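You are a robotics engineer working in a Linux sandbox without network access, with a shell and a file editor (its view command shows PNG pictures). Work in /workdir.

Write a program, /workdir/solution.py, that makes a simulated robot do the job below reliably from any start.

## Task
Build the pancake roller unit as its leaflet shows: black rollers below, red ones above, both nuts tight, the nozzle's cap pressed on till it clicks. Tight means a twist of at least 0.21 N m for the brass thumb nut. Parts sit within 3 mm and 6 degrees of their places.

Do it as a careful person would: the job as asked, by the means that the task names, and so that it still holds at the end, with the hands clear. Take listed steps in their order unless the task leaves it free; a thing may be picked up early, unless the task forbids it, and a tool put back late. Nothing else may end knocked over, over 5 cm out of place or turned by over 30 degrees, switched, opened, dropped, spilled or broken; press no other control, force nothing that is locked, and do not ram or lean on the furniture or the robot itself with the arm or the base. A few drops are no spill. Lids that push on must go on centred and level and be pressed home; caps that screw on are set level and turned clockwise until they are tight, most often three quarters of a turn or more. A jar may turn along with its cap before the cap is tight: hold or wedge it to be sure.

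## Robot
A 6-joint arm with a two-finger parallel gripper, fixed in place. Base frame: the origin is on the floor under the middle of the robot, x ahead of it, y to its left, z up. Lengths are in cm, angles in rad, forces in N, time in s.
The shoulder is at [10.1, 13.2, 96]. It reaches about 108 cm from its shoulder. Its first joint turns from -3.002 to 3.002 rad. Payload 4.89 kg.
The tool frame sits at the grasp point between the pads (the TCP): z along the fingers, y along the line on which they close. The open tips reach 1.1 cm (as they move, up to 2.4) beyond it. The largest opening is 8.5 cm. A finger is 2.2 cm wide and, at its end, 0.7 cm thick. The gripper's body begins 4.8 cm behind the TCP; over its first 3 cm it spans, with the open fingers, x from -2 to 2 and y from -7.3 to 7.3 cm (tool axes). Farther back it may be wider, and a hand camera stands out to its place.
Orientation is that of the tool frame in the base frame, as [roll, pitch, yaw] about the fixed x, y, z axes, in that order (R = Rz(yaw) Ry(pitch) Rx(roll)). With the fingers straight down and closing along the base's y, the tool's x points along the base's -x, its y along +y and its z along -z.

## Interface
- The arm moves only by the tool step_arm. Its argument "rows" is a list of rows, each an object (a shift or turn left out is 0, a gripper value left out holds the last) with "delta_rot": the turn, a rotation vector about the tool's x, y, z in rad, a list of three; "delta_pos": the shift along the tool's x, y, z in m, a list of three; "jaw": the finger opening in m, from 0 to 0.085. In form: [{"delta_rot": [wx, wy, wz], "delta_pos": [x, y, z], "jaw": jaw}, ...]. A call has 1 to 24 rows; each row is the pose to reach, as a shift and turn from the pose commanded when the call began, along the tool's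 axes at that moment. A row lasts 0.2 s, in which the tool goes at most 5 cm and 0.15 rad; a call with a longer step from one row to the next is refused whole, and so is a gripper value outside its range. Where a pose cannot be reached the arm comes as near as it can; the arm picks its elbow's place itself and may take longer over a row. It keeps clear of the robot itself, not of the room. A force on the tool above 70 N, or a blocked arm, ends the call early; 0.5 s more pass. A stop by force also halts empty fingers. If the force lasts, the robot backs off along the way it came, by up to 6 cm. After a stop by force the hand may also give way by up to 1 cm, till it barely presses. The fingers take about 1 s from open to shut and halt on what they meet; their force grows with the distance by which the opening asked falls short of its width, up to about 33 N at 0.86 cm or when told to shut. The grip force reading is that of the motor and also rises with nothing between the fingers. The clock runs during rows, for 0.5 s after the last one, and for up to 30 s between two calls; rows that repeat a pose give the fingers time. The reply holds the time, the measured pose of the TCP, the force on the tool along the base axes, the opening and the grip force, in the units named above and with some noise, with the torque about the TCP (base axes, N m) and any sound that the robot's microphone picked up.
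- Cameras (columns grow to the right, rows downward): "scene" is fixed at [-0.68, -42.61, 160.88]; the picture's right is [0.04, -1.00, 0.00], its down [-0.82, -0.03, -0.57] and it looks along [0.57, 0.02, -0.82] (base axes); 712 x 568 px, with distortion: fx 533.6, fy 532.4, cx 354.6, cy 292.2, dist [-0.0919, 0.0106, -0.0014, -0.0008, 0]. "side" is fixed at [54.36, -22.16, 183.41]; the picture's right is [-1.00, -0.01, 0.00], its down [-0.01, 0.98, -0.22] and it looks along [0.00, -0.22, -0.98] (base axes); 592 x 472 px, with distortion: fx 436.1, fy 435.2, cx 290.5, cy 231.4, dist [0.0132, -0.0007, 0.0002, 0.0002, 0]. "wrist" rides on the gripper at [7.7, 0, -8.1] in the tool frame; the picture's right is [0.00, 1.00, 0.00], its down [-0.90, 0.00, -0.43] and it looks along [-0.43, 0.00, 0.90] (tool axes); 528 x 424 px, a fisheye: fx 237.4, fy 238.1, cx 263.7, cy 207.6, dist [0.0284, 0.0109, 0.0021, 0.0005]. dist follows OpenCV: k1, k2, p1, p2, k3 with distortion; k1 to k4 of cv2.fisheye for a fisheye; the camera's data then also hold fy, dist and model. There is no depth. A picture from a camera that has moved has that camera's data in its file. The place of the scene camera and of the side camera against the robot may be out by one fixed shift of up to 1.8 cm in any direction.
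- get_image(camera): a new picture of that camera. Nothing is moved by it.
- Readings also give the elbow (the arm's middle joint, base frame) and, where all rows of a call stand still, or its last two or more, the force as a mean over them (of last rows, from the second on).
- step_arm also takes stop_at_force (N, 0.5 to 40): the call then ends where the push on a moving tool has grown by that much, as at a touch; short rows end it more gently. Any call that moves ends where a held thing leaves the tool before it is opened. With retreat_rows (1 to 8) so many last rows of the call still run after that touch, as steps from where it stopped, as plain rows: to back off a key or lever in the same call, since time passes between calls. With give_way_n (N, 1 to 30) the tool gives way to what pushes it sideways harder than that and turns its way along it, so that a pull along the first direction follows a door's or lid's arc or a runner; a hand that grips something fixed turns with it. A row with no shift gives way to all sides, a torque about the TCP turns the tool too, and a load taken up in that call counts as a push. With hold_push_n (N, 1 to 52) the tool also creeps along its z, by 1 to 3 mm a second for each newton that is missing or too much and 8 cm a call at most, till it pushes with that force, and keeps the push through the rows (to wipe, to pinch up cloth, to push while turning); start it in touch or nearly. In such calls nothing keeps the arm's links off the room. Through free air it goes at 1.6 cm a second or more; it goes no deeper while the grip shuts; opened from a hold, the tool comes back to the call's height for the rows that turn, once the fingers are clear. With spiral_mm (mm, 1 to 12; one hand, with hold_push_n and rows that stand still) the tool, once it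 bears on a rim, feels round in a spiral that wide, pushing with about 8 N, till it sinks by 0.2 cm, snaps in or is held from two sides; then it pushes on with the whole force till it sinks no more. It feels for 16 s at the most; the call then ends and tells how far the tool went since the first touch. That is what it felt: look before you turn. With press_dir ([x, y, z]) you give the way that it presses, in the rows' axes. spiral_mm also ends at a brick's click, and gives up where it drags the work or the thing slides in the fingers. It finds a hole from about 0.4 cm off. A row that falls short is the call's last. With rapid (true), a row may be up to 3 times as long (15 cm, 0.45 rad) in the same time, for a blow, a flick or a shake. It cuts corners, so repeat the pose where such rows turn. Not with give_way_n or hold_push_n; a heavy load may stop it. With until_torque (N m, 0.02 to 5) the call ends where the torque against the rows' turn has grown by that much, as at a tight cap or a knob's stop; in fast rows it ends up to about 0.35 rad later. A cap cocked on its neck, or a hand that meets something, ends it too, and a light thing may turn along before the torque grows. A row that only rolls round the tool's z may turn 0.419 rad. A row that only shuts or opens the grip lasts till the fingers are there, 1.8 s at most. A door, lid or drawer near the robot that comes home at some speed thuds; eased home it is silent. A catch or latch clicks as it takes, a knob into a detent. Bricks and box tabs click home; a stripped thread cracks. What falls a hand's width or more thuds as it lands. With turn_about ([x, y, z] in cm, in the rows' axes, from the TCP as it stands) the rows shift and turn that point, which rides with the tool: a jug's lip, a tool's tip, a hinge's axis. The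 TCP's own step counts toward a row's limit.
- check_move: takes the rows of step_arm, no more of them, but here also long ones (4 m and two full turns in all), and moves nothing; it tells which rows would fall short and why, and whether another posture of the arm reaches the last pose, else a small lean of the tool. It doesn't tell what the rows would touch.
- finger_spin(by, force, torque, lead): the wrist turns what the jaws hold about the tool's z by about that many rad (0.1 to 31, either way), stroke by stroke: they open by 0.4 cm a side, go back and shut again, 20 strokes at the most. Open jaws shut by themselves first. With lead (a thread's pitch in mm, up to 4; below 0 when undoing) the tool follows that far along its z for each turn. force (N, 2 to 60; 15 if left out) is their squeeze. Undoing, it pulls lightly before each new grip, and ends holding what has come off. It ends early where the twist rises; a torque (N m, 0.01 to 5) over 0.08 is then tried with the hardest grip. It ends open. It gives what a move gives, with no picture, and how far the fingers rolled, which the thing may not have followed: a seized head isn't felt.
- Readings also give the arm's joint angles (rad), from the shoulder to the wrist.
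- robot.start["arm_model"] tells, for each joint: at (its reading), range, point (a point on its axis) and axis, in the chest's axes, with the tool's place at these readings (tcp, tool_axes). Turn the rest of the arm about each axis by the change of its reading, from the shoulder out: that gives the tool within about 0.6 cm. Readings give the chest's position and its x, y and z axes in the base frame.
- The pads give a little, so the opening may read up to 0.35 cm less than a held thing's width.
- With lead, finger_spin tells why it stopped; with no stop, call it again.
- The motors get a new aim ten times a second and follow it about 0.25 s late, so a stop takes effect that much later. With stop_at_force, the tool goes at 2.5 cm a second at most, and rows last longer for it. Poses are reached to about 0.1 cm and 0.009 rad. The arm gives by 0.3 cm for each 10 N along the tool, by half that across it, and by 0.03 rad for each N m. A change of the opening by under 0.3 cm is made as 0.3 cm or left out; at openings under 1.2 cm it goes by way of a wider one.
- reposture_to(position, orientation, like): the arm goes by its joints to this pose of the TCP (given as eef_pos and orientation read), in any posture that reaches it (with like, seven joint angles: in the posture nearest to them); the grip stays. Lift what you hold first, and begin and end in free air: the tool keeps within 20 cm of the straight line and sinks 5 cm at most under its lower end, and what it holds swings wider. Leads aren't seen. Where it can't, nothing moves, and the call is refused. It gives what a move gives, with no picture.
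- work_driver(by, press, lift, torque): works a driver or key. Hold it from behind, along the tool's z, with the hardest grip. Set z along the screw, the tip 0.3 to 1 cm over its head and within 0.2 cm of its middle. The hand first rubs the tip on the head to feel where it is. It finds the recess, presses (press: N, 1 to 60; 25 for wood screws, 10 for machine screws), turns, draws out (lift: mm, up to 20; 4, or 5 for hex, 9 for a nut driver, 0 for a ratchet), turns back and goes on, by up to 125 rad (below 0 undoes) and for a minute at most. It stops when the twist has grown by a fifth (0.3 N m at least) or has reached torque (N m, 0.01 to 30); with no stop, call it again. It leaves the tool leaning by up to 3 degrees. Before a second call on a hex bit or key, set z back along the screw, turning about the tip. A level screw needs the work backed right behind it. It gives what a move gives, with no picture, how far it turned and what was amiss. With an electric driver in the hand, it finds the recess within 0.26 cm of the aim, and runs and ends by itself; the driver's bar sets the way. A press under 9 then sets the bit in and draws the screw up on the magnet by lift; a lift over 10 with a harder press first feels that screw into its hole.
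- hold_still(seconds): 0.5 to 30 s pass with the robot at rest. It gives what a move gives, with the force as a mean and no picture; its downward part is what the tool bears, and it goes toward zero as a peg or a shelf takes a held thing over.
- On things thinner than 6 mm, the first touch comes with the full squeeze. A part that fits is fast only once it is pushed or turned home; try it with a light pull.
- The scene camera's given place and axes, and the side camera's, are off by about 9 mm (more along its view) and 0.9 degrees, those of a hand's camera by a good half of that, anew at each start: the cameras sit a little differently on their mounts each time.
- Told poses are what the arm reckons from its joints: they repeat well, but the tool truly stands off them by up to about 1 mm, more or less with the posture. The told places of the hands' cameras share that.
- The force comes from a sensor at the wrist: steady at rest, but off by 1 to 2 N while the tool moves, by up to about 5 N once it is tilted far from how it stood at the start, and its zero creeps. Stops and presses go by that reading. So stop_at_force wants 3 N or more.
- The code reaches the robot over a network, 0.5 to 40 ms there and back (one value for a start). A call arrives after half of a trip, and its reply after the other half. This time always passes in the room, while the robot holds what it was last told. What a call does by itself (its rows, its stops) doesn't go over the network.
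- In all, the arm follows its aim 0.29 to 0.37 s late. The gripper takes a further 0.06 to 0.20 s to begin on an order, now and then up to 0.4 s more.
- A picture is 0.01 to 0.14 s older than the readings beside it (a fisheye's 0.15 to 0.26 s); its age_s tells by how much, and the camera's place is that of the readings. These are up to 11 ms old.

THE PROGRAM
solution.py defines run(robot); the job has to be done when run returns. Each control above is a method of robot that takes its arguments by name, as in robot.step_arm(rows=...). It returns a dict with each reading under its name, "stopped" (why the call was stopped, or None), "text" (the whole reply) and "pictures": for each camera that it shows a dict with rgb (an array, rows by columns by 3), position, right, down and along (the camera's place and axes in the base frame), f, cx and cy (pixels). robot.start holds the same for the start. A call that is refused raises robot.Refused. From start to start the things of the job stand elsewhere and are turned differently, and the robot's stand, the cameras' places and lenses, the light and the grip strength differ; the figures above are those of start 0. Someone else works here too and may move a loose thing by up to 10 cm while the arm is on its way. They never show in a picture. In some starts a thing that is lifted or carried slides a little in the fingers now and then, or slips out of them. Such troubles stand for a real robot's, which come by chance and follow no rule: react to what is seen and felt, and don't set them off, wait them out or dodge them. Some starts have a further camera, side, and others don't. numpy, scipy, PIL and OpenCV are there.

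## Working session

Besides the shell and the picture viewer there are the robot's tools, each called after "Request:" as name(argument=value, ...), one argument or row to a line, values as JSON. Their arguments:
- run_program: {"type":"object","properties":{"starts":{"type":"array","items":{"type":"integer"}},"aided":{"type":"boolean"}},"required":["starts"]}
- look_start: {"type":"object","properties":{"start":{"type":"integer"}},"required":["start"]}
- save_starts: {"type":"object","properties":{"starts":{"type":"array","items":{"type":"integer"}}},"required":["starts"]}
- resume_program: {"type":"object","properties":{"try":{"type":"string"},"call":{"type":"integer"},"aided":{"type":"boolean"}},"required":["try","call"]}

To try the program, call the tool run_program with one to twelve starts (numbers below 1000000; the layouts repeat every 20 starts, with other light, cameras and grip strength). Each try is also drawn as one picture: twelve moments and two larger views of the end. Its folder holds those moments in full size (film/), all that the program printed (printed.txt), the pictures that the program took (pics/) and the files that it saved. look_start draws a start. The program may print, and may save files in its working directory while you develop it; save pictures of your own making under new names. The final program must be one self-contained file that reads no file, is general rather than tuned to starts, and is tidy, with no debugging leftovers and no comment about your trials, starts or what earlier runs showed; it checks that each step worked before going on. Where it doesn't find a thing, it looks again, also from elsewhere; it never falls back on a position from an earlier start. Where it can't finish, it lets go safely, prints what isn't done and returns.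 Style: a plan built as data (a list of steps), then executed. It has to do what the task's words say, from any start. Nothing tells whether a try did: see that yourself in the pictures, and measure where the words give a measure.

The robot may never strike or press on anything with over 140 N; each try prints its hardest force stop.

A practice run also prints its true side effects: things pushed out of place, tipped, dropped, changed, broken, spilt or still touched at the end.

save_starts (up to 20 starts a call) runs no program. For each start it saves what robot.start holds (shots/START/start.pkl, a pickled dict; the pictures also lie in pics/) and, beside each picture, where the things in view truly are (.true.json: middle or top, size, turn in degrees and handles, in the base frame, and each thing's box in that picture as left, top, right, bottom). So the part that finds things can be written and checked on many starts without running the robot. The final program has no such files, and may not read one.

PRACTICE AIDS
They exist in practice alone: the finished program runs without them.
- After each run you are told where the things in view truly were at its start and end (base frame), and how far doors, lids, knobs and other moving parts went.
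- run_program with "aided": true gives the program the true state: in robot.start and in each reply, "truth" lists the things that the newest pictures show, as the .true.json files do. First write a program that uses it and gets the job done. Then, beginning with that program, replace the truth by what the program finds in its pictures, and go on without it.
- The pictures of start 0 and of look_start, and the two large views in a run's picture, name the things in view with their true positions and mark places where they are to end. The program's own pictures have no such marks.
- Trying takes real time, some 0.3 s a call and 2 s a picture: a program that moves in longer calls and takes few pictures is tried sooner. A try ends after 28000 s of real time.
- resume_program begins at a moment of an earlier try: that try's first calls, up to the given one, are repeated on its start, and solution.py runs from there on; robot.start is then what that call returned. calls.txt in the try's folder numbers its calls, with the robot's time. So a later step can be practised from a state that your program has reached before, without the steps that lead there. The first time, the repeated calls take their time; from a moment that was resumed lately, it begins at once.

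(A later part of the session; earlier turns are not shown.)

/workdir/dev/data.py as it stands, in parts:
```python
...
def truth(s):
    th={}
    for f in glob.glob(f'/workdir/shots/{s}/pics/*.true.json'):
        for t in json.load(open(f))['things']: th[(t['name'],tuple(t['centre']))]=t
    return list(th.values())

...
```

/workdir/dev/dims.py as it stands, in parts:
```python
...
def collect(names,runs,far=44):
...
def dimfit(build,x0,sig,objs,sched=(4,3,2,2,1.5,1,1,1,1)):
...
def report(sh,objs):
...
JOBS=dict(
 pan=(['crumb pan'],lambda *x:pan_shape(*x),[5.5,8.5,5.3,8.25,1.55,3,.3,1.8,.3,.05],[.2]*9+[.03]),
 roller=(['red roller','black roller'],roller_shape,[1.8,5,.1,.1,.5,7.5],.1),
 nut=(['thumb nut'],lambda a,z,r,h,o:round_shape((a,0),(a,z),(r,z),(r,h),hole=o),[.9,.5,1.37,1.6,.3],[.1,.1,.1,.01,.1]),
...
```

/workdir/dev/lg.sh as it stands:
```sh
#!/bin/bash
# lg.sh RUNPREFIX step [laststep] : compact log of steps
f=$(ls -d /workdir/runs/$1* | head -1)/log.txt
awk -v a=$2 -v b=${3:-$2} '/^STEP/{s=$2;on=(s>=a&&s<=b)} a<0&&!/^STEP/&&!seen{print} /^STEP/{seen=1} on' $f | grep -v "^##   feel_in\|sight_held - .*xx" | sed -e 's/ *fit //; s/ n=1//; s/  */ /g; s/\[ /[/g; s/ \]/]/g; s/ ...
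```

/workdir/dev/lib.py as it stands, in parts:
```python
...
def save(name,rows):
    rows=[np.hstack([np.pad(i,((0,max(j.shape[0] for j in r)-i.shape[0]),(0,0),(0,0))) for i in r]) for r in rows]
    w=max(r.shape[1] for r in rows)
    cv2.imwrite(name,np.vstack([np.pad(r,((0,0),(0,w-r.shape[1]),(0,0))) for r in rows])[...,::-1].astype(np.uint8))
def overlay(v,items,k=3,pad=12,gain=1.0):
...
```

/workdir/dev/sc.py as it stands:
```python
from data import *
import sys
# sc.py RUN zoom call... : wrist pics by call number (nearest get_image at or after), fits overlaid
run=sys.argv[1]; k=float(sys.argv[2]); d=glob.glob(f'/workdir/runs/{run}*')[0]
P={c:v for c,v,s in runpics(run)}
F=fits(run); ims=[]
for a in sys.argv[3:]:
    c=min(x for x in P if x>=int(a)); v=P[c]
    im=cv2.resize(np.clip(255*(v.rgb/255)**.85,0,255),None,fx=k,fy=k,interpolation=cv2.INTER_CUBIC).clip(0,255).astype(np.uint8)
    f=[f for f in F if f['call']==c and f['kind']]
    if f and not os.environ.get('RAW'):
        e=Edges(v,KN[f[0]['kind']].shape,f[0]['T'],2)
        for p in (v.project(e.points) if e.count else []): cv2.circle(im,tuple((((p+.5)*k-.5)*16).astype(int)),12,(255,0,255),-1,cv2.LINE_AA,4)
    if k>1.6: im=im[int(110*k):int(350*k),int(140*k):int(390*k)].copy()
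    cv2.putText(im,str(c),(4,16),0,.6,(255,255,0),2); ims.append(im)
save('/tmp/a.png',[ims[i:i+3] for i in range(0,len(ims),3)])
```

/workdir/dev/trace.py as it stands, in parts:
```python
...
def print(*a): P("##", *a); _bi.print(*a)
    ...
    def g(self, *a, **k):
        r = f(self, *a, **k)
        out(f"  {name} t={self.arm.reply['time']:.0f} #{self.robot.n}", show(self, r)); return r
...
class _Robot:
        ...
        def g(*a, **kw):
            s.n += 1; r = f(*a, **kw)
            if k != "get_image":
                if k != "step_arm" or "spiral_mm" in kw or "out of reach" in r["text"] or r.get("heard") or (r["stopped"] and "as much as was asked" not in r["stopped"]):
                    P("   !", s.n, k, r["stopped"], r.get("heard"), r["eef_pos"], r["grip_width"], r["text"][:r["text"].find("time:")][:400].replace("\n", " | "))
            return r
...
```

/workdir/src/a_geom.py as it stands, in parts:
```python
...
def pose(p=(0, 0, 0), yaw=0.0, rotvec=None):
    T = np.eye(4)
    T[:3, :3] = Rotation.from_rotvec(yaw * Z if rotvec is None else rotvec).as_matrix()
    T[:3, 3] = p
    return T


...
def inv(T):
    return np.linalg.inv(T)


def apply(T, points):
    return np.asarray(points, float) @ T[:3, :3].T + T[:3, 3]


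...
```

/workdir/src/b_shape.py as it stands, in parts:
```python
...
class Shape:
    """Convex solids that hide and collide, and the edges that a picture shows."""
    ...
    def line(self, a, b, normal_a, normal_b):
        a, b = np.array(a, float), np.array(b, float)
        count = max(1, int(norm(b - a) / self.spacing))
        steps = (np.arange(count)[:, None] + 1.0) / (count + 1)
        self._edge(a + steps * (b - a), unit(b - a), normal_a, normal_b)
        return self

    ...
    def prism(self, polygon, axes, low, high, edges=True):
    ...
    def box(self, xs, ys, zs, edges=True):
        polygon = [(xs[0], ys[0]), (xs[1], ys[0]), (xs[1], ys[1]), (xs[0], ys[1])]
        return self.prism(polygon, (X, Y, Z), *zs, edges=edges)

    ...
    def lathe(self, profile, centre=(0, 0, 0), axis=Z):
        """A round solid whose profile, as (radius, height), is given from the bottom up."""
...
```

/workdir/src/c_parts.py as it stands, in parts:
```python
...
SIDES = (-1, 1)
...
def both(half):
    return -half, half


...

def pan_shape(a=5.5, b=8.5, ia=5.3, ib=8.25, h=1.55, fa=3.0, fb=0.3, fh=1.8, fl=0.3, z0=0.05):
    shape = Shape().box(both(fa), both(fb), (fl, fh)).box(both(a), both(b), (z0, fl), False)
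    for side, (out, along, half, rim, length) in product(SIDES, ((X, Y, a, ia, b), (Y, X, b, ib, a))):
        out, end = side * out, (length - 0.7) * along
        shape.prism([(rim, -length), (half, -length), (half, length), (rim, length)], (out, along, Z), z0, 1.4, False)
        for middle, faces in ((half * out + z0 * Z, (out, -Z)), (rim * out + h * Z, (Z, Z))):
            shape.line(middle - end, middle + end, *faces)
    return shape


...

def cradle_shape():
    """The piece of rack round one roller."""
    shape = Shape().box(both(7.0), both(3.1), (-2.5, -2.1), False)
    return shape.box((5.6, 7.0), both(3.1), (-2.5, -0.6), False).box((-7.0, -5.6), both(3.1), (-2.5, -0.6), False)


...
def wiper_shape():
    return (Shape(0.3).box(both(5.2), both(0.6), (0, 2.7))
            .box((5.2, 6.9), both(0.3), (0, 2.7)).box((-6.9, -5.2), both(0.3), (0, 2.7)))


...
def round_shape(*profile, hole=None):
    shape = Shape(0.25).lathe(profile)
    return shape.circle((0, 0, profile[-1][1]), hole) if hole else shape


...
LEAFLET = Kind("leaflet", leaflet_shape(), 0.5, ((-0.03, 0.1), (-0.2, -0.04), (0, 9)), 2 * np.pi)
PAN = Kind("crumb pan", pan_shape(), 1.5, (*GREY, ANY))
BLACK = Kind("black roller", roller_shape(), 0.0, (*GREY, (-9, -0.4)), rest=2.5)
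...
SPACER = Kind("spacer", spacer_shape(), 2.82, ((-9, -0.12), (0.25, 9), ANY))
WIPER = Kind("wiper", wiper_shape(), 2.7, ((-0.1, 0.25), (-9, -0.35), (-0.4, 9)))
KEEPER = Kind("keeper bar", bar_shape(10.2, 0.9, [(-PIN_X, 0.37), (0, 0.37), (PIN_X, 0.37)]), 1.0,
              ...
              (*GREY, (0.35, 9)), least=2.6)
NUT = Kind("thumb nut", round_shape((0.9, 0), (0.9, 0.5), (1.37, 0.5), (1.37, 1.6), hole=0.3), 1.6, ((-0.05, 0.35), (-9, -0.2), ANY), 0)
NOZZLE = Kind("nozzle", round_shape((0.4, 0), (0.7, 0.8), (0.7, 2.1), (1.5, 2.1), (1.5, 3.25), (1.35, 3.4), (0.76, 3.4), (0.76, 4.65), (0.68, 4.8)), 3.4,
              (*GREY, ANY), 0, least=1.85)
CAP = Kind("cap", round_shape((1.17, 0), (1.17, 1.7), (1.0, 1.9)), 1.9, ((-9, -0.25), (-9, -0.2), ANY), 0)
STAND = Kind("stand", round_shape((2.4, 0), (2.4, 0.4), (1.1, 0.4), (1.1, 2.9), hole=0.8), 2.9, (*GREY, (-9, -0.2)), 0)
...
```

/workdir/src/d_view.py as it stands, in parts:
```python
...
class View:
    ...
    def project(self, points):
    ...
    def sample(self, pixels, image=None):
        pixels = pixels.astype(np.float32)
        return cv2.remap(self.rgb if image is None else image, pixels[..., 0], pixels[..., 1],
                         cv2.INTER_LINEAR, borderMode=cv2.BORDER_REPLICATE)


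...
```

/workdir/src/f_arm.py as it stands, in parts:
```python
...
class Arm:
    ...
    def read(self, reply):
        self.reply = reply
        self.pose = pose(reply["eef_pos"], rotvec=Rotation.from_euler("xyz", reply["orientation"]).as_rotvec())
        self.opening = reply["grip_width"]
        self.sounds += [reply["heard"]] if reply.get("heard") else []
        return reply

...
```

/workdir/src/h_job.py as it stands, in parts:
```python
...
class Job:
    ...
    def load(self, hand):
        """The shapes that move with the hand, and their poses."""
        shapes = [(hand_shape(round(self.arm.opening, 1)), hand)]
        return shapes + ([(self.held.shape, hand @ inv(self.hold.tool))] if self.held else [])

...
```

```bash
cd /workdir && dev/lg.sh 017_start2 -1 1 | cut -c1-150; dev/lg.sh 017_start15 -1 -1 | grep find; python3 - <<'E'
import json,glob
for s in (2,15):
    th={}
    for f in glob.glob(f'/workdir/shots/{s}/pics/*.true.json'):
        for t in json.load(open(f))['things']: th[(t['name'],tuple(t['centre']))]=t
    print(s,[(k[0][:5],k[1][:2]) for k in th if 'roller' in k[0] or 'nut' in k[0] or 'pan' in k[0]])
E
```

```text
 sight_frame t=0 #0 [70.78 -46.26 80]
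find_frame frame n=5 sup=0.85 d=[-0.22 0.86 0] r=[0 0 -1.1]
fit_mount frame0 sup=0.83 d=[-0.37 -0.18 0] r=[0 0 0.3]
 find leaflet [(0, 2.95, [89.5, -53.6])]
fit_mount frame9 sup=0.81 d=[-0.03 -0.28 0] r=[0 0 0.1]
calibrate -9 sup=0.76 d=[0 0 0] r=[0 0 0]
calibrate frame9 sup=0.81 d=[0 0 0] r=[0 0 0]
 lower t=97 #43 left=1.99 F=[0.2, 0.5, 0.1] stop=True
 feel_height t=97 #43 bench=73.99
fit_mount frame9 sup=0.81 d=[0 0 0] r=[0 0 0]
 calibrate t=97 #43 [0.38 0.48 0.6] [2.38 0.52 -3.49] frame [68.27 -41.35 73.99] -135.0
 find leaflet [(0, 3.21, [89.5, -53.4])]
 find red roller [(0, 2.95, [92.7, -24.3]), (0, 2.91, [87.3, -35.4])]
 find black roller [(0, 2.47, [95.4, -18.8]), (0, 2.29, [90.0, -29.9])]
 find spacer [(0, 2.9, [51.3, -43.3]), (0, 2.87, [38.4, -48.2]), (0, 2.79, [44.4, -46.0]), (0, 2.57, [45.8, -61.3])]
 find wiper [(0, 3.32, [51.5, -54.1])]
 find cap [(0, 3.5, [67.3, -24.3])]
 find thumb nut [(0, 3.19, [81.1, -48.6]), (0, 3.05, [57.6, -31.4])]
 find bridge [(0, 3.35, [38.0, -62.8])]
 find crumb pan [(0, 2.63, [77.2, -13.9])]
 find keeper bar [(0, 3.56, [60.9, -71.6]), (0, 3.33, [54.0, -64.1])]
 find stand [(0, 2.75, [52.7, -36.4])]
 find nozzle [(0, 1.97, [77.0, -57.4])]
STEP 0 crumb pan #43 t=97 cpu=71
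 plan_hold t=97 #43 crumb pan [77.18 -13.92] pitch=0.00 off=1.3 open=2.5 on=True
take crumb pan sup=0.45 d=[-0.1 -0.07 0] r=[0 0 -0.3]
 lower t=138 #49 left=-0.02 F=[0.5, 0.0, -0.3] 
 set_jaw t=140 #50 open=0.6 g=40.0
held crumb pan sup=0.51 d=[-0.04 0.03 -0.01] r=[0 -0.4 -0.2]
held - sup=0.56 d=[0.1 -0.01 -0.08] r=[-0.1 -3. -0.2]
frame sup=0.81 d=[0.03 0.01 0] r=[0 0 0]
 lower t=158 #57 left=0.48 F=[0.1, 0.2, -1.3] stop=True
 ! 58 step_arm None None [67.15, -40.01, 78.05] 0.6 
 set_jaw t=178 #59 open=1.27 g=0.0
frame sup=0.79 d=[-0.03 0.02 -0.01] r=[0 0 0]
inspect crumb pan sup=0.52 d=[-0.07 -0.06 0] r=[0.1 0.2 -0.2]
STEP 1 black roller #61 t=180 cpu=71
 plan_hold t=180 #61 black roller [89.98 -29.91] pitch=0.00 off=0.0 open=4.8 on=True
take black roller sup=0.62 d=[-0.08 -0.05 0] r=[0 0 0.1]
 lower t=189 #66 left=-0.27 F=[-0.7, 0.0, 0.8] 
 set_jaw t=192 #67 open=3.56 g=40.0
held black roller sup=0.43 d=[-0.08 -0.01 -0.01] r=[0 -0.5 -0.1]
held - sup=0.62 d=[-0.09 -0.02 -0.32] r=[0 -2.2 -0.1]
frame sup=0.83 d=[0.06 -0.01 0] r=[0 0 0.1]
 lower t=199 #71 left=5.50 F=[-0.6, -0.5, -1.9] stop=True
 ! 72 step_arm  2: it sank and bears again, or is held from two sidesNone [70.8, -37.15, 85.24] 3.56 
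held black roller sup=0.39 d=[0.02 -0.03 0.01] r=[0 0.5 -0.1]
held - sup=0.61 d=[-0.01 0 -0.37] r=[0 -1.4 -0.1]
frame sup=0.79 d=[0.02 0.02 0] r=[0 0 0]
 lower t=213 #77 left=0.31 F=[-2.4, 2.3, 5.2] 
 set_jaw t=216 #78 open=4.48 g=0.1
frame sup=0.80 d=[-0.03 -0.03 0] r=[0 0 0]
inspect black roller sup=0.71 d=[0.08 0.05 -0.01] r=[0 0.9 0]
find_frame frame n=5 sup=0.86 d=[-0.1 -0.49 0] r=[0 0 0.5]
 find leaflet [(0, 3.01, [75.7, -56.3])]
 find leaflet [(0, 2.99, [75.6, -56.2])]
 find red roller [(0, 3.15, [74.0, -33.8]), (0, 3.07, [82.5, -24.8])]
 find black roller [(0, 2.61, [86.7, -20.3])]
 find spacer [(0, 2.91, [24.1, -59.1]), (0, 2.89, [58.4, -32.0]), (0, 2.85, [31.0, -64.0]), (0, 2.82, [41.1, -64.5])]
 find wiper [(0, 3.38, [33.1, -50.4])]
 find cap [(0, 3.52, [43.9, -45.5])]
 find thumb nut [(0, 3.28, [48.8, -23.3]), (0, 3.27, [40.3, -40.6])]
 find bridge [(0, 3.6, [41.3, -57.8])]
 find crumb pan [(0, 2.54, [74.5, -10.5])]
 find keeper bar [(0, 3.56, [48.1, -71.7]), (0, 3.32, [46.8, -64.2])]
 find stand [(0, 2.76, [45.6, -36.4])]
 find nozzle [(0, 2.44, [55.1, -21.8])]
2 [('rolle', (68.2, -41.4)), ('crumb', (77.3, -14.0)), ('black', (95.5, -18.8)), ('black', (90.0, -29.9)), ('red r', (87.3, -35.5)), ('red r', (92.8, -24.3)), ('brass', (81.1, -48.6))]
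15 [('rolle', (61.4, -45.1)), ('crumb', (74.6, -10.4)), ('black', (86.8, -20.3)), ('black', (78.3, -29.3)), ('red r', (74.0, -33.8)), ('red r', (82.5, -24.8)), ('brass', (40.4, -40.6))]
```

```bash
cd /workdir && sed -n '61,70p' runs/017_start2/calls.txt | cut -c1-260; ls runs/017_start2; cd dev; python3 sc.py 017_start2 1.3 62 67 81 46 52 60
```

```text
61 179.7 s get_image
62 181.4 s step_arm
63 185.9 s step_arm
64 186.0 s get_image
65 187.1 s step_arm
66 189.0 s step_arm
67 191.5 s step_arm
68 196.5 s step_arm
69 196.6 s get_image
70 197.5 s step_arm
calls.txt
film
film.png
fits.pkl
log.txt
pics
printed.txt
solution.py
state0.pkl
state1.pkl
state10.pkl
state11.pkl
state12.pkl
state13.pkl
state14.pkl
state15.pkl
state16.pkl
state2.pkl
state3.pkl
state4.pkl
state5.pkl
state6.pkl
state7.pkl
state8.pkl
state9.pkl
```

View /tmp/a.png

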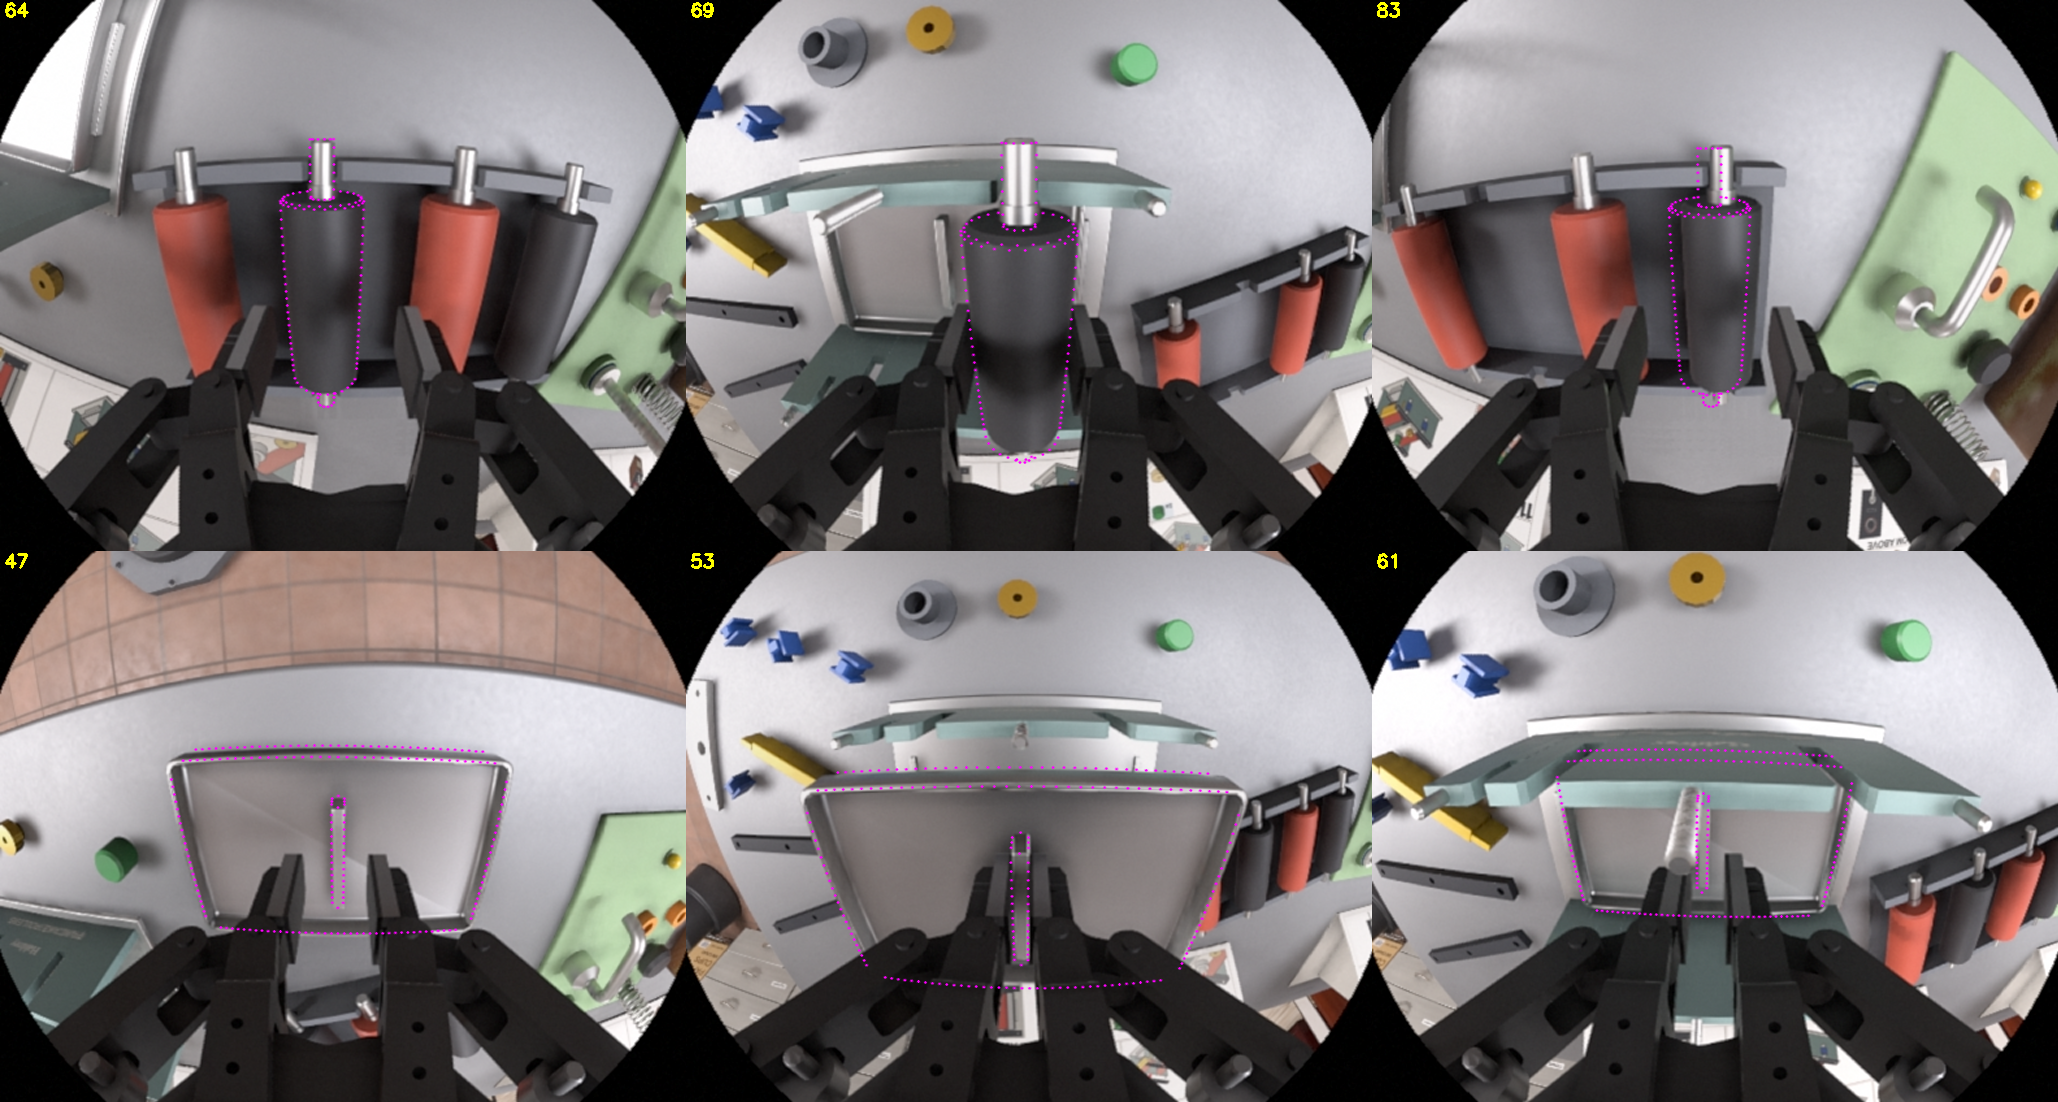

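```bash
cd /workdir && for s in 2 3 9 15 19; do awk -v s=$s '/^STEP/{st=$2" "$3} /held/{h2=h1;h1=$0} /lower/{l=$0} /feel_in t/{print s, st, l; print "     ",h2; print "     ", h1}' runs/017_start$s/log.txt | sed -e 's/ *fit sight_held//; s/n=1//; s/  */ /g' | grep -v "^15 0" | cut -c1-120; done | tail -42; dev/lg.sh 017_start15 14 14
```

```text
2 0 crumb lower t=158 #57 left=0.48 F=[0.1, 0.2, -1.3] stop=True
 crumb pan sup=0.51 d=[-0.04 0.03 -0.01] r=[-0. -0.4 -0.2]
 - sup=0.56 d=[ 0.1 -0.01 -0.08] r=[-0.1 -3. -0.2]
2 1 black lower t=199 #71 left=5.50 F=[-0.6, -0.5, -1.9] stop=True
 ! 72 step_arm stopped in row 2: it sank and bears again, or is held from two sides; the commanded pose is now the measu
 ## feel_in t=205 #72 F=[0.9, -0.5, -1.4] stopped in row 2: it sank and bears again, or is held from two sides; the comm
2 10 keeper lower t=514 #238 left=0.35 F=[0.4, 0.5, 0.6] stop=True
 ! 239 step_arm stopped in row 2: it sank and bears again, or is held from two sides; the commanded pose is now the meas
 ## feel_in t=520 #239 F=[2.3, -0.5, 0.4] stopped in row 2: it sank and bears again, or is held from two sides; the comm
2 14 thumb lower t=809 #303 left=1.18 F=[0.2, 0.6, 0.8] stop=True
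 ! 304 step_arm stopped in row 2: it sank and bears again, or is held from two sides; the commanded pose is now the meas
 ## feel_in t=815 #304 F=[0.3, -0.3, 1.2] stopped in row 2: it sank and bears again, or is held from two sides; the comm
3 13 thumb lower t=567 #266 left=1.38 F=[-0.6, 0.8, 0.5] stop=True
 ! 267 step_arm stopped in row 2: it sank and bears again, or is held from two sides; the commanded pose is now the meas
 ## feel_in t=569 #267 F=[-0.2, -1.0, 0.7] stopped in row 2: it sank and bears again, or is held from two sides; the com
 ! 54 step_arm stopped in row 2: it sank and bears again, or is held from two sides; the commanded pose is now the measu
 ## feel_in t=144 #54 F=[0.4, -0.3, 0.9] stopped in row 2: it sank and bears again, or is held from two sides; the comma
 ! 59 step_arm stopped in row 2: it sank and bears again, or is held from two sides; the commanded pose is now the measu
 ## feel_in t=165 #59 F=[1.3, -0.1, 1.6] stopped in row 2: it sank and bears again, or is held from two sides; the comma
 ! 64 step_arm stopped in row 2: it sank and bears again, or is held from two sides; the commanded pose is now the measu
 ## feel_in t=178 #64 F=[2.1, 0.5, 1.4] stopped in row 2: it sank and bears again, or is held from two sides; the comman
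 ! 69 step_arm stopped in row 2: it sank and bears again, or is held from two sides; the commanded pose is now the measu
 ## feel_in t=192 #69 F=[1.0, 1.4, 1.3] stopped in row 2: it sank and bears again, or is held from two sides; the comman
 ! 98 step_arm stopped in row 2: it sank and bears again, or is held from two sides; the commanded pose is now the measu
 ## feel_in t=250 #98 F=[-1.0, 0.8, -1.5] stopped in row 2: it sank and bears again, or is held from two sides; the comm
 ! 103 step_arm stopped in row 2: it sank and bears again, or is held from two sides; the commanded pose is now the meas
 ## feel_in t=261 #103 F=[-1.2, 0.5, 0.9] stopped in row 2: it sank and bears again, or is held from two sides; the comm
 ! 108 step_arm stopped in row 2: it sank and bears again, or is held from two sides; the commanded pose is now the meas
 ## feel_in t=271 #108 F=[-0.4, 0.1, -1.8] stopped in row 2: it sank and bears again, or is held from two sides; the com
 crumb pan sup=0.51 d=[ 0.02 0. -0. ] r=[ 0. -0.2 -0. ]
 - sup=0.72 d=[-0.44 -0. 0.08] r=[ 0.1 5.2 -0. ]
15 14 thumb lower t=989 #398 left=1.31 F=[-0.1, 0.5, -0.6] stop=True
 ! 399 step_arm stopped in row 2: it sank and bears again, or is held from two sides; the commanded pose is now the meas
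 ## feel_in t=995 #399 F=[0.0, 0.1, 1.4] stopped in row 2: it sank and bears again, or is held from two sides; the comma
19 8 red lower t=479 #230 left=0.55 F=[-0.3, -0.7, -1.9] stop=True
 ! 231 step_arm stopped in row 2: it sank and bears again, or is held from two sides; the commanded pose is now the meas
 ## feel_in t=490 #231 F=[-0.6, -1.1, -0.5] stopped in row 2: it sank and bears again, or is held from two sides; the co
19 13 thumb lower t=620 #299 left=1.24 F=[0.0, 0.1, 0.5] stop=True
 ! 300 step_arm stopped in row 2: it sank and bears again, or is held from two sides; the commanded pose is now the meas
 ## feel_in t=626 #300 F=[-0.1, 0.0, 0.8] stopped in row 2: it sank and bears again, or is held from two sides; the comm
STEP 14 thumb nut #389 t=969 cpu=106
 plan_hold t=969 #389 thumb nut [40.28 -40.56] pitch=-0.00 off=0.0 open=4.2 on=True
take thumb nut sup=0.72 d=[0.07 -0.05 0] r=[0 0 0]
 lower t=980 #393 left=-0.01 F=[-0.7, 0.1, 1.0] 
 set_jaw t=982 #394 open=2.8 g=32.3
held thumb nut sup=0.73 d=[0.04 -0.01 0] r=[0 -0.3 0]
held - sup=0.73 d=[-0.2 -0.01 -0.23] r=[0 1.7 0]
frame sup=0.85 d=[0.02 -0.06 0] r=[0 0 -0.3]
 lower t=989 #398 left=1.31 F=[-0.1, 0.5, -0.6] stop=True
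 ! 399 step_arm  2: it sank and bears again, or is held from two sidesNone [56.9, -41.13, 89.3] 2.73 
 set_jaw t=997 #400 open=3.64 g=0.1
frame sup=0.86 d=[-0.04 0 0] r=[0 0 -0.1]
 lower t=1003 #405 left=-0.01 F=[0.1, 0.0, 0.8] 
 ! 406 finger_spin None None [56.85, -41.05, 89.0] 4.13 
 lower t=1070 #407 left=0.00 F=[-0.4, 0.7, 0.9] 
 ! 408 finger_spin None None [56.75, -41.01, 88.71] 4.13 
 lower t=1134 #409 left=-0.04 F=[0.0, 0.4, 0.2] 
 ! 410 finger_spin the twist at the wrist rose to the torque asked for None [56.83, -41.04, 88.6] 4.13 
frame sup=0.80 d=[0.08 0.03 0] r=[0 0 0]
inspect thumb nut sup=0.70 d=[-0.01 0.07 0] r=[0 -0.2 0]
```

```bash
cd /workdir && python3 - <<'E'
import re
p='src/c_parts.py'; s=open(p).read()
a=s.index('def pan_shape'); b=s.index('def cradle_shape')
s=s[:a]+'''def pan_shape(a=5.5, b=8.52, ia=5.36, ib=8.42, h=1.3, fa=2.95, fb=0.3, fh=1.7, fl=0.45, z0=0.28):
    shape = Shape().box(both(fa), both(fb), (fl, fh)).box(both(a - 0.3), both(b - 0.3), (0, fl), False)
    for side, (out, along, half, rim, length) in product(SIDES, ((X, Y, a, ia, b), (Y, X, b, ib, a))):
        out, end = side * out, (length - 0.7) * along
        wall = [(rim, -length), (half, -length), (half, length), (rim, length)]
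        shape.prism(wall, (out, along, Z), z0, h - 0.1, False)
        for middle, faces in ((half * out + z0 * Z, (out, -Z)), (rim * out + h * Z, (Z, Z))):
            shape.line(middle - end, middle + end, *faces)
    return shape


def roller_shape(r=1.81, l=5.02, cr=0.24, cl=0.12, ar=0.47, al=7.46, kr=0.6, kl=5.55):
    half = [(r, l - cl), (r - cr, l), (kr, l), (kr, kl), (ar, kl), (ar, al)]
    return Shape().lathe([(radius, -x) for radius, x in half[::-1]] + half, axis=X)


'''+s[b:]
s=s.replace('''    return (Shape(0.3).box(both(5.2), both(0.6), (0, 2.7))
            .box((5.2, 6.9), both(0.3), (0, 2.7)).box((-6.9, -5.2), both(0.3), (0, 2.7)))''',
'''    shape = Shape(0.3).box(both(5.13), both(0.59), (0, 2.66))
    return shape.box((5.13, 6.83), both(0.29), (0.1, 2.66)).box((-6.83, -5.13), both(0.29), (0.1, 2.66))''')
s=s.replace('wiper_shape(), 2.7,','wiper_shape(), 2.66,').replace('pan_shape(), 1.5,','pan_shape(), 1.3,')
s=s.replace('round_shape((0.9, 0), (0.9, 0.5), (1.37, 0.5), (1.37, 1.6), hole=0.3)','round_shape((0.86, 0), (0.86, 0.65), (1.37, 0.65), (1.37, 1.6), hole=0.28)')
s=s.replace('round_shape((0.4, 0), (0.7, 0.8), (0.7, 2.1), (1.5, 2.1), (1.5, 3.25), (1.35, 3.4), (0.76, 3.4), (0.76, 4.65), (0.68, 4.8))','round_shape((0.38, 0), (0.78, 0.74), (0.78, 2.13), (1.46, 2.13), (1.46, 3.22), (1.4, 3.4), (0.79, 3.4), (0.79, 4.6), (0.68, 4.8))')
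s=s.replace('round_shape((1.17, 0), (1.17, 1.7), (1.0, 1.9)), 1.9,','round_shape((1.18, 0), (1.18, 1.78)), 1.78,')
open(p,'w').write(s)
p='dev/dims.py'; s=open(p).read()
s=s.replace("[5.5,8.5,5.3,8.25,1.55,3,.3,1.8,.3,.05],[.2]*9+[.03]","[5.5,8.52,5.36,8.42,1.3,2.95,.3,1.7,.45,.28],.2")
s=s.replace("[1.8,5,.1,.1,.5,7.5],.1","[1.81,5.02,.24,.12,.47,7.46,.6,5.55],.1")
open(p,'w').write(s)
E
cd dev && time python3 dims.py pan roller
```

```text
pan 16 [5.5   8.517 5.358 8.399 1.281 2.952 0.29  1.699 0.463 0.351]
   take 7 med [ 0.8 -0.   0.   0. ] min [ 0.7  -0.08  0.    0.  ] max [0.84 0.01 0.   0.  ]
   held 7 med [ 0.8   0.09 -0.22  0.62] min [ 0.58 -0.   -0.28 -2.97] max [ 0.86  0.11 -0.06  3.22]
roller 58 [1.815 5.042 0.243 0.161 0.429 7.487 0.611 5.598]
   take 22 med [ 0.78 -0.01  0.    0.  ] min [ 0.66 -0.04  0.    0.  ] max [0.86 0.01 0.   0.  ]
   held 23 med [0.73 0.01 0.   0.29] min [ 0.51 -0.08 -0.08  0.1 ] max [0.78 0.04 0.04 0.53]
real	0m37.907s
user	0m36.565s
sys	0m1.202s
```

View /tmp/a.png

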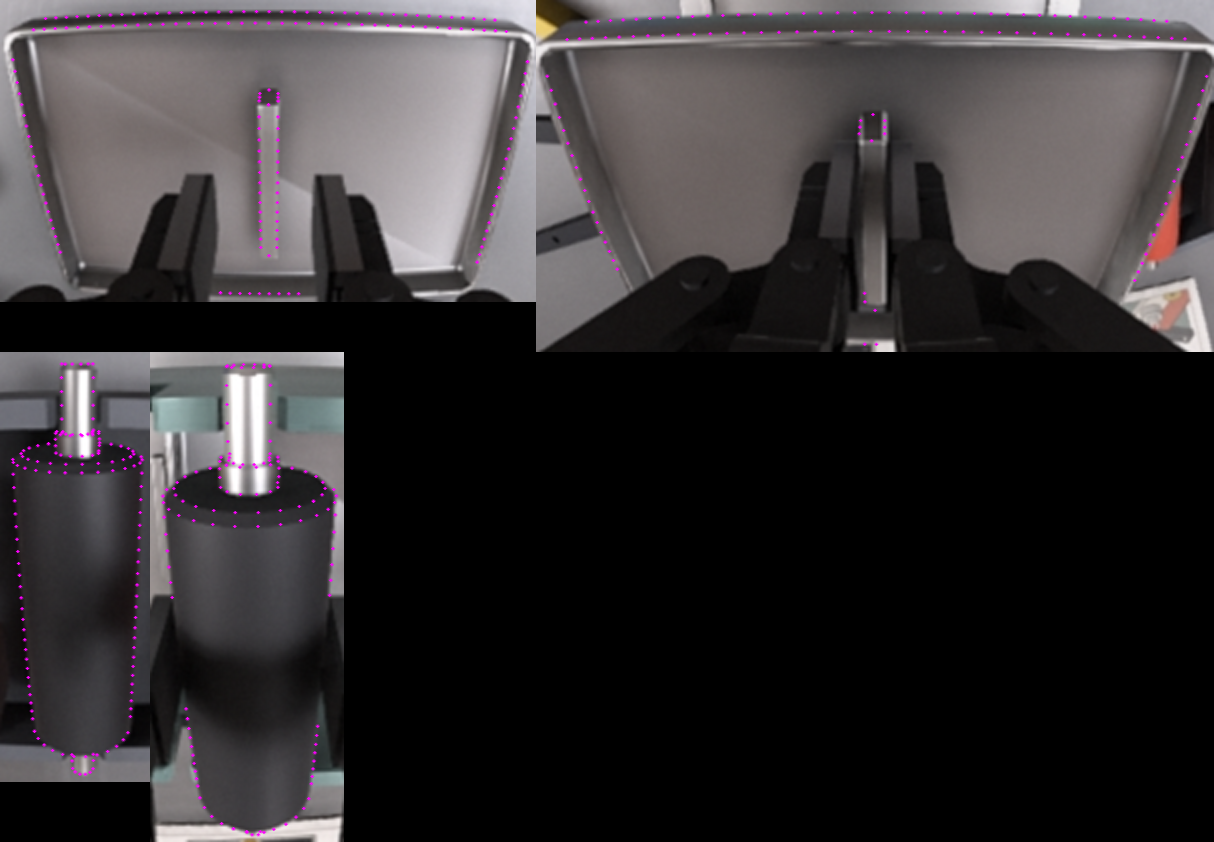

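```bash
cd /workdir/dev && cat > pan2.py <<'E'
from dims import *
def ps(a,b,t,h,d,z0,fa,fb,fh,fl):
    shape = Shape().box(both(fa), both(fb), (fl, fh)).box(both(a - 0.4), both(b - 0.4), (0, fl), False)
    for side, (out, along, half, length) in product(SIDES, ((X, Y, a, b), (Y, X, b, a))):
        out, end = side * out, (length - 0.7) * along
        wall = [(half-t, -length), (half-max(d,0)-.01, -length), (half-max(d,0)-.01, length), (half-t, length)]
        shape.prism(wall, (out, along, Z), z0, h - 0.1, False)
        for middle, faces in (((half-d) * out + z0 * Z, (out, -Z)), (half * out + h * Z, (Z, out)), ((half-t) * out + h * Z, (Z, -out))):
            shape.line(middle - end, middle + end, *faces)
    return shape
objs=collect(['crumb pan'],R)
objs=[o for o in objs if o[2]=='take']+[o for o in objs if o[2]=='held']
for x0 in ([5.5,8.5,.15,1.5,0,0.1,3,.3,1.8,.3],):
    ob=[[o[0].copy(),o[1][:1]+o[1][1:][:2],o[2]] for o in objs]
    x=dimfit(ps,x0,[.1,.1,.05,.1,.02,.2,.1,.1,.1,.1],ob,(2,2,1.5,1,1,1,1,.7,.7)); print(x); sh=ps(*x); report(sh,ob)
    pick=[o for o in ob if o[2]=='take'][1:2]+[o for o in ob if o[2]=='held'][2:4]
    save('/tmp/a.png',[[overlay(o[1][0],[(sh,o[0])],3,5)] for o in pick])
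E
python3 pan2.py
```

```text
[5.5   8.474 0.107 1.404 0.042 0.167 2.971 0.289 1.759 0.449]
   take 7 med [ 0.72 -0.    0.    0.  ] min [ 0.69 -0.01  0.    0.  ] max [0.77 0.   0.   0.  ]
   held 7 med [ 0.69  0.06 -0.08  3.66] min [ 0.49 -0.03 -0.17 -1.82] max [ 0.76  0.08 -0.05  4.4 ]
```

View /tmp/a.png

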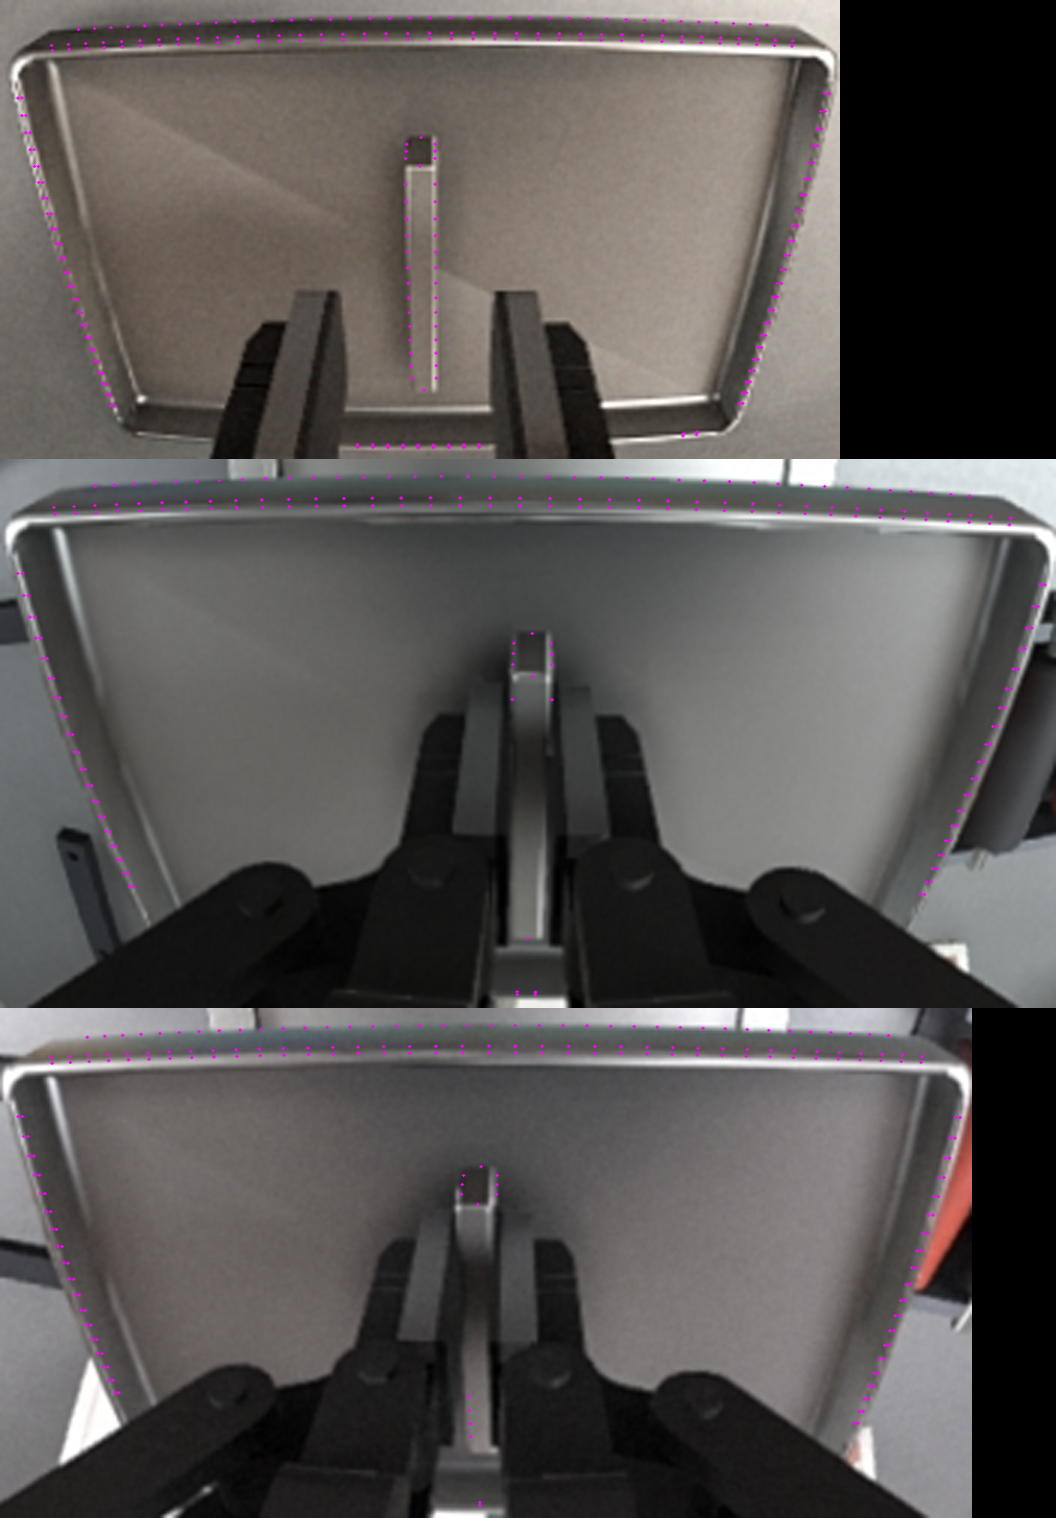

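```bash
cd /workdir/dev && python3 -c "
from data import *
print({t['name']:t['size'] for t in truth(0)})" && cat > pan3.py <<'E'
from dims import *
objs=collect(['crumb pan'],R)
ims=[]
for o in [o for o in objs if o[2]=='take'][1:3]+[o for o in objs if o[2]=='held'][2:4]:
    T,v=o[0],o[1][0]
    if apply(inv(T),v.eye)[0]<0: T=T@pose(yaw=np.pi)
    e=apply(inv(T),v.eye); print(o[2],e)
    xs=np.arange(4.0,6.3,.01)
    # profile on plane z=1.5
    P=np.stack([apply(T,np.c_[xs,np.full_like(xs,y),np.full_like(xs,1.5)]) for y in np.arange(-5,5,.5)])
    a=v.sample(v.project(P)).mean((0,2)); g=np.gradient(cv2.GaussianBlur(a[None],(0,0),2)[0])
    pk=[(round(xs[i],2),round(float(g[i]),1)) for i in range(1,len(g)-1) if abs(g[i])>.5 and abs(g[i])>=abs(g[i-1]) and abs(g[i])>abs(g[i+1])]; print('  near',[(float(a),b) for a,b in pk])
    for s in (1,-1):
        ys=np.arange(6.5,9.2,.01)
        P=np.stack([apply(T,np.c_[np.full_like(ys,x),s*ys,np.full_like(ys,1.5)]) for x in np.arange(-1,4,.25)])
        a=v.sample(v.project(P)).mean((0,2)); g=np.gradient(cv2.GaussianBlur(a[None],(0,0),2)[0])
        print('  side',[(float(round(ys[i],2)),round(float(g[i]),1)) for i in range(1,len(g)-1) if abs(g[i])>.5 and abs(g[i])>=abs(g[i-1]) and abs(g[i])>abs(g[i+1])])
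E
python3 pan3.py
```

```text
{'roller frame': [21.6, 15.0, 13.2], 'crumb pan': [17.0, 11.0, 1.8], 'black roller': [3.6, 3.6, 15.0], 'red roller': [3.6, 3.6, 15.0], 'blue spacer': [2.2, 1.7, 3.2], 'yellow wiper': [1.2, 13.8, 2.7], 'keeper bar': [20.4, 1.8, 1.0], 'white bridge': [3.4, 15.2, 1.0], 'batter nozzle': [3.0, 3.0, 4.8], 'brass thumb nut': [2.8, 2.8, 1.6]}
take [ 9.138 -0.326 13.949]
  near [(5.11, -0.9), (5.25, 8.0), (5.35, -6.8), (5.79, 7.0)]
  side [(7.29, 1.9), (7.48, -2.6), (8.19, 3.6), (8.36, 1.4), (8.45, -2.8)]
  side [(7.32, -2.2), (7.5, 2.3), (7.64, -3.0), (7.89, 0.7), (8.04, 0.7), (8.31, 1.1), (8.45, 3.4), (8.57, 2.6)]
take [ 8.368  0.192 14.422]
  near [(5.08, -0.6), (5.19, 4.3), (5.35, -6.8), (5.7, 8.5), (6.0, 1.2)]
  side [(7.18, -0.5), (7.38, 2.0), (7.57, -3.9), (8.27, 6.0), (8.42, -4.9)]
  side [(7.29, -7.1), (7.6, -1.9), (8.39, 6.8), (8.59, 2.3)]
held [ 8.225  0.088 10.49 ]
  near [(5.15, 3.6), (5.24, 4.3), (5.34, -6.7), (5.61, 0.8), (5.76, 8.4), (6.15, -1.0), (6.23, 1.1)]
  side [(7.23, 0.9), (7.4, -2.3), (8.28, 3.8), (8.41, -1.7)]
  side [(6.85, -0.9), (6.94, -0.9), (7.09, -1.2), (7.4, -1.0), (8.39, 3.3), (8.54, -7.6), (9.14, 1.4)]
held [ 8.698 -0.582 11.586]
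  near [(5.03, -0.5), (5.15, 8.0), (5.33, -4.6), (5.76, 6.0)]
  side [(7.31, 1.3), (7.51, -2.2), (8.37, 3.3), (8.5, -0.5), (8.61, 1.2)]
  side [(6.86, -0.8), (6.97, -0.8), (7.21, -1.0), (7.39, 0.7), (7.55, -1.2), (8.29, 2.1), (8.44, 2.9), (8.6, -0.6), (8.85, -0.8), (8.88, -0.8), (8.94, -0.7), (9.09, -0.8), (9.14, -0.9)]
```

```bash
cd /workdir/dev && sed -i 's/for x0 in (\[5.5,8.5,.15,1.5,0,0.1,3,.3,1.8,.3\],):/for x0 in ([5.35,8.45,.16,1.5,0,0.05,3,.3,1.8,.4],):/; s/(2,2,1.5,1,1,1,1,.7,.7)/(1,1,1,1,1,.7,.7)/' pan2.py && python3 pan2.py
```

```text
[ 5.384  8.464  0.154  1.45  -0.032  0.11   2.965  0.288  1.755  0.47 ]
   take 7 med [0.77 0.   0.   0.  ] min [ 0.68 -0.01  0.    0.  ] max [0.82 0.03 0.   0.  ]
   held 7 med [ 0.78  0.01 -0.06 -0.47] min [ 0.72 -0.32 -0.14 -1.2 ] max [0.83 0.09 0.09 1.99]
```

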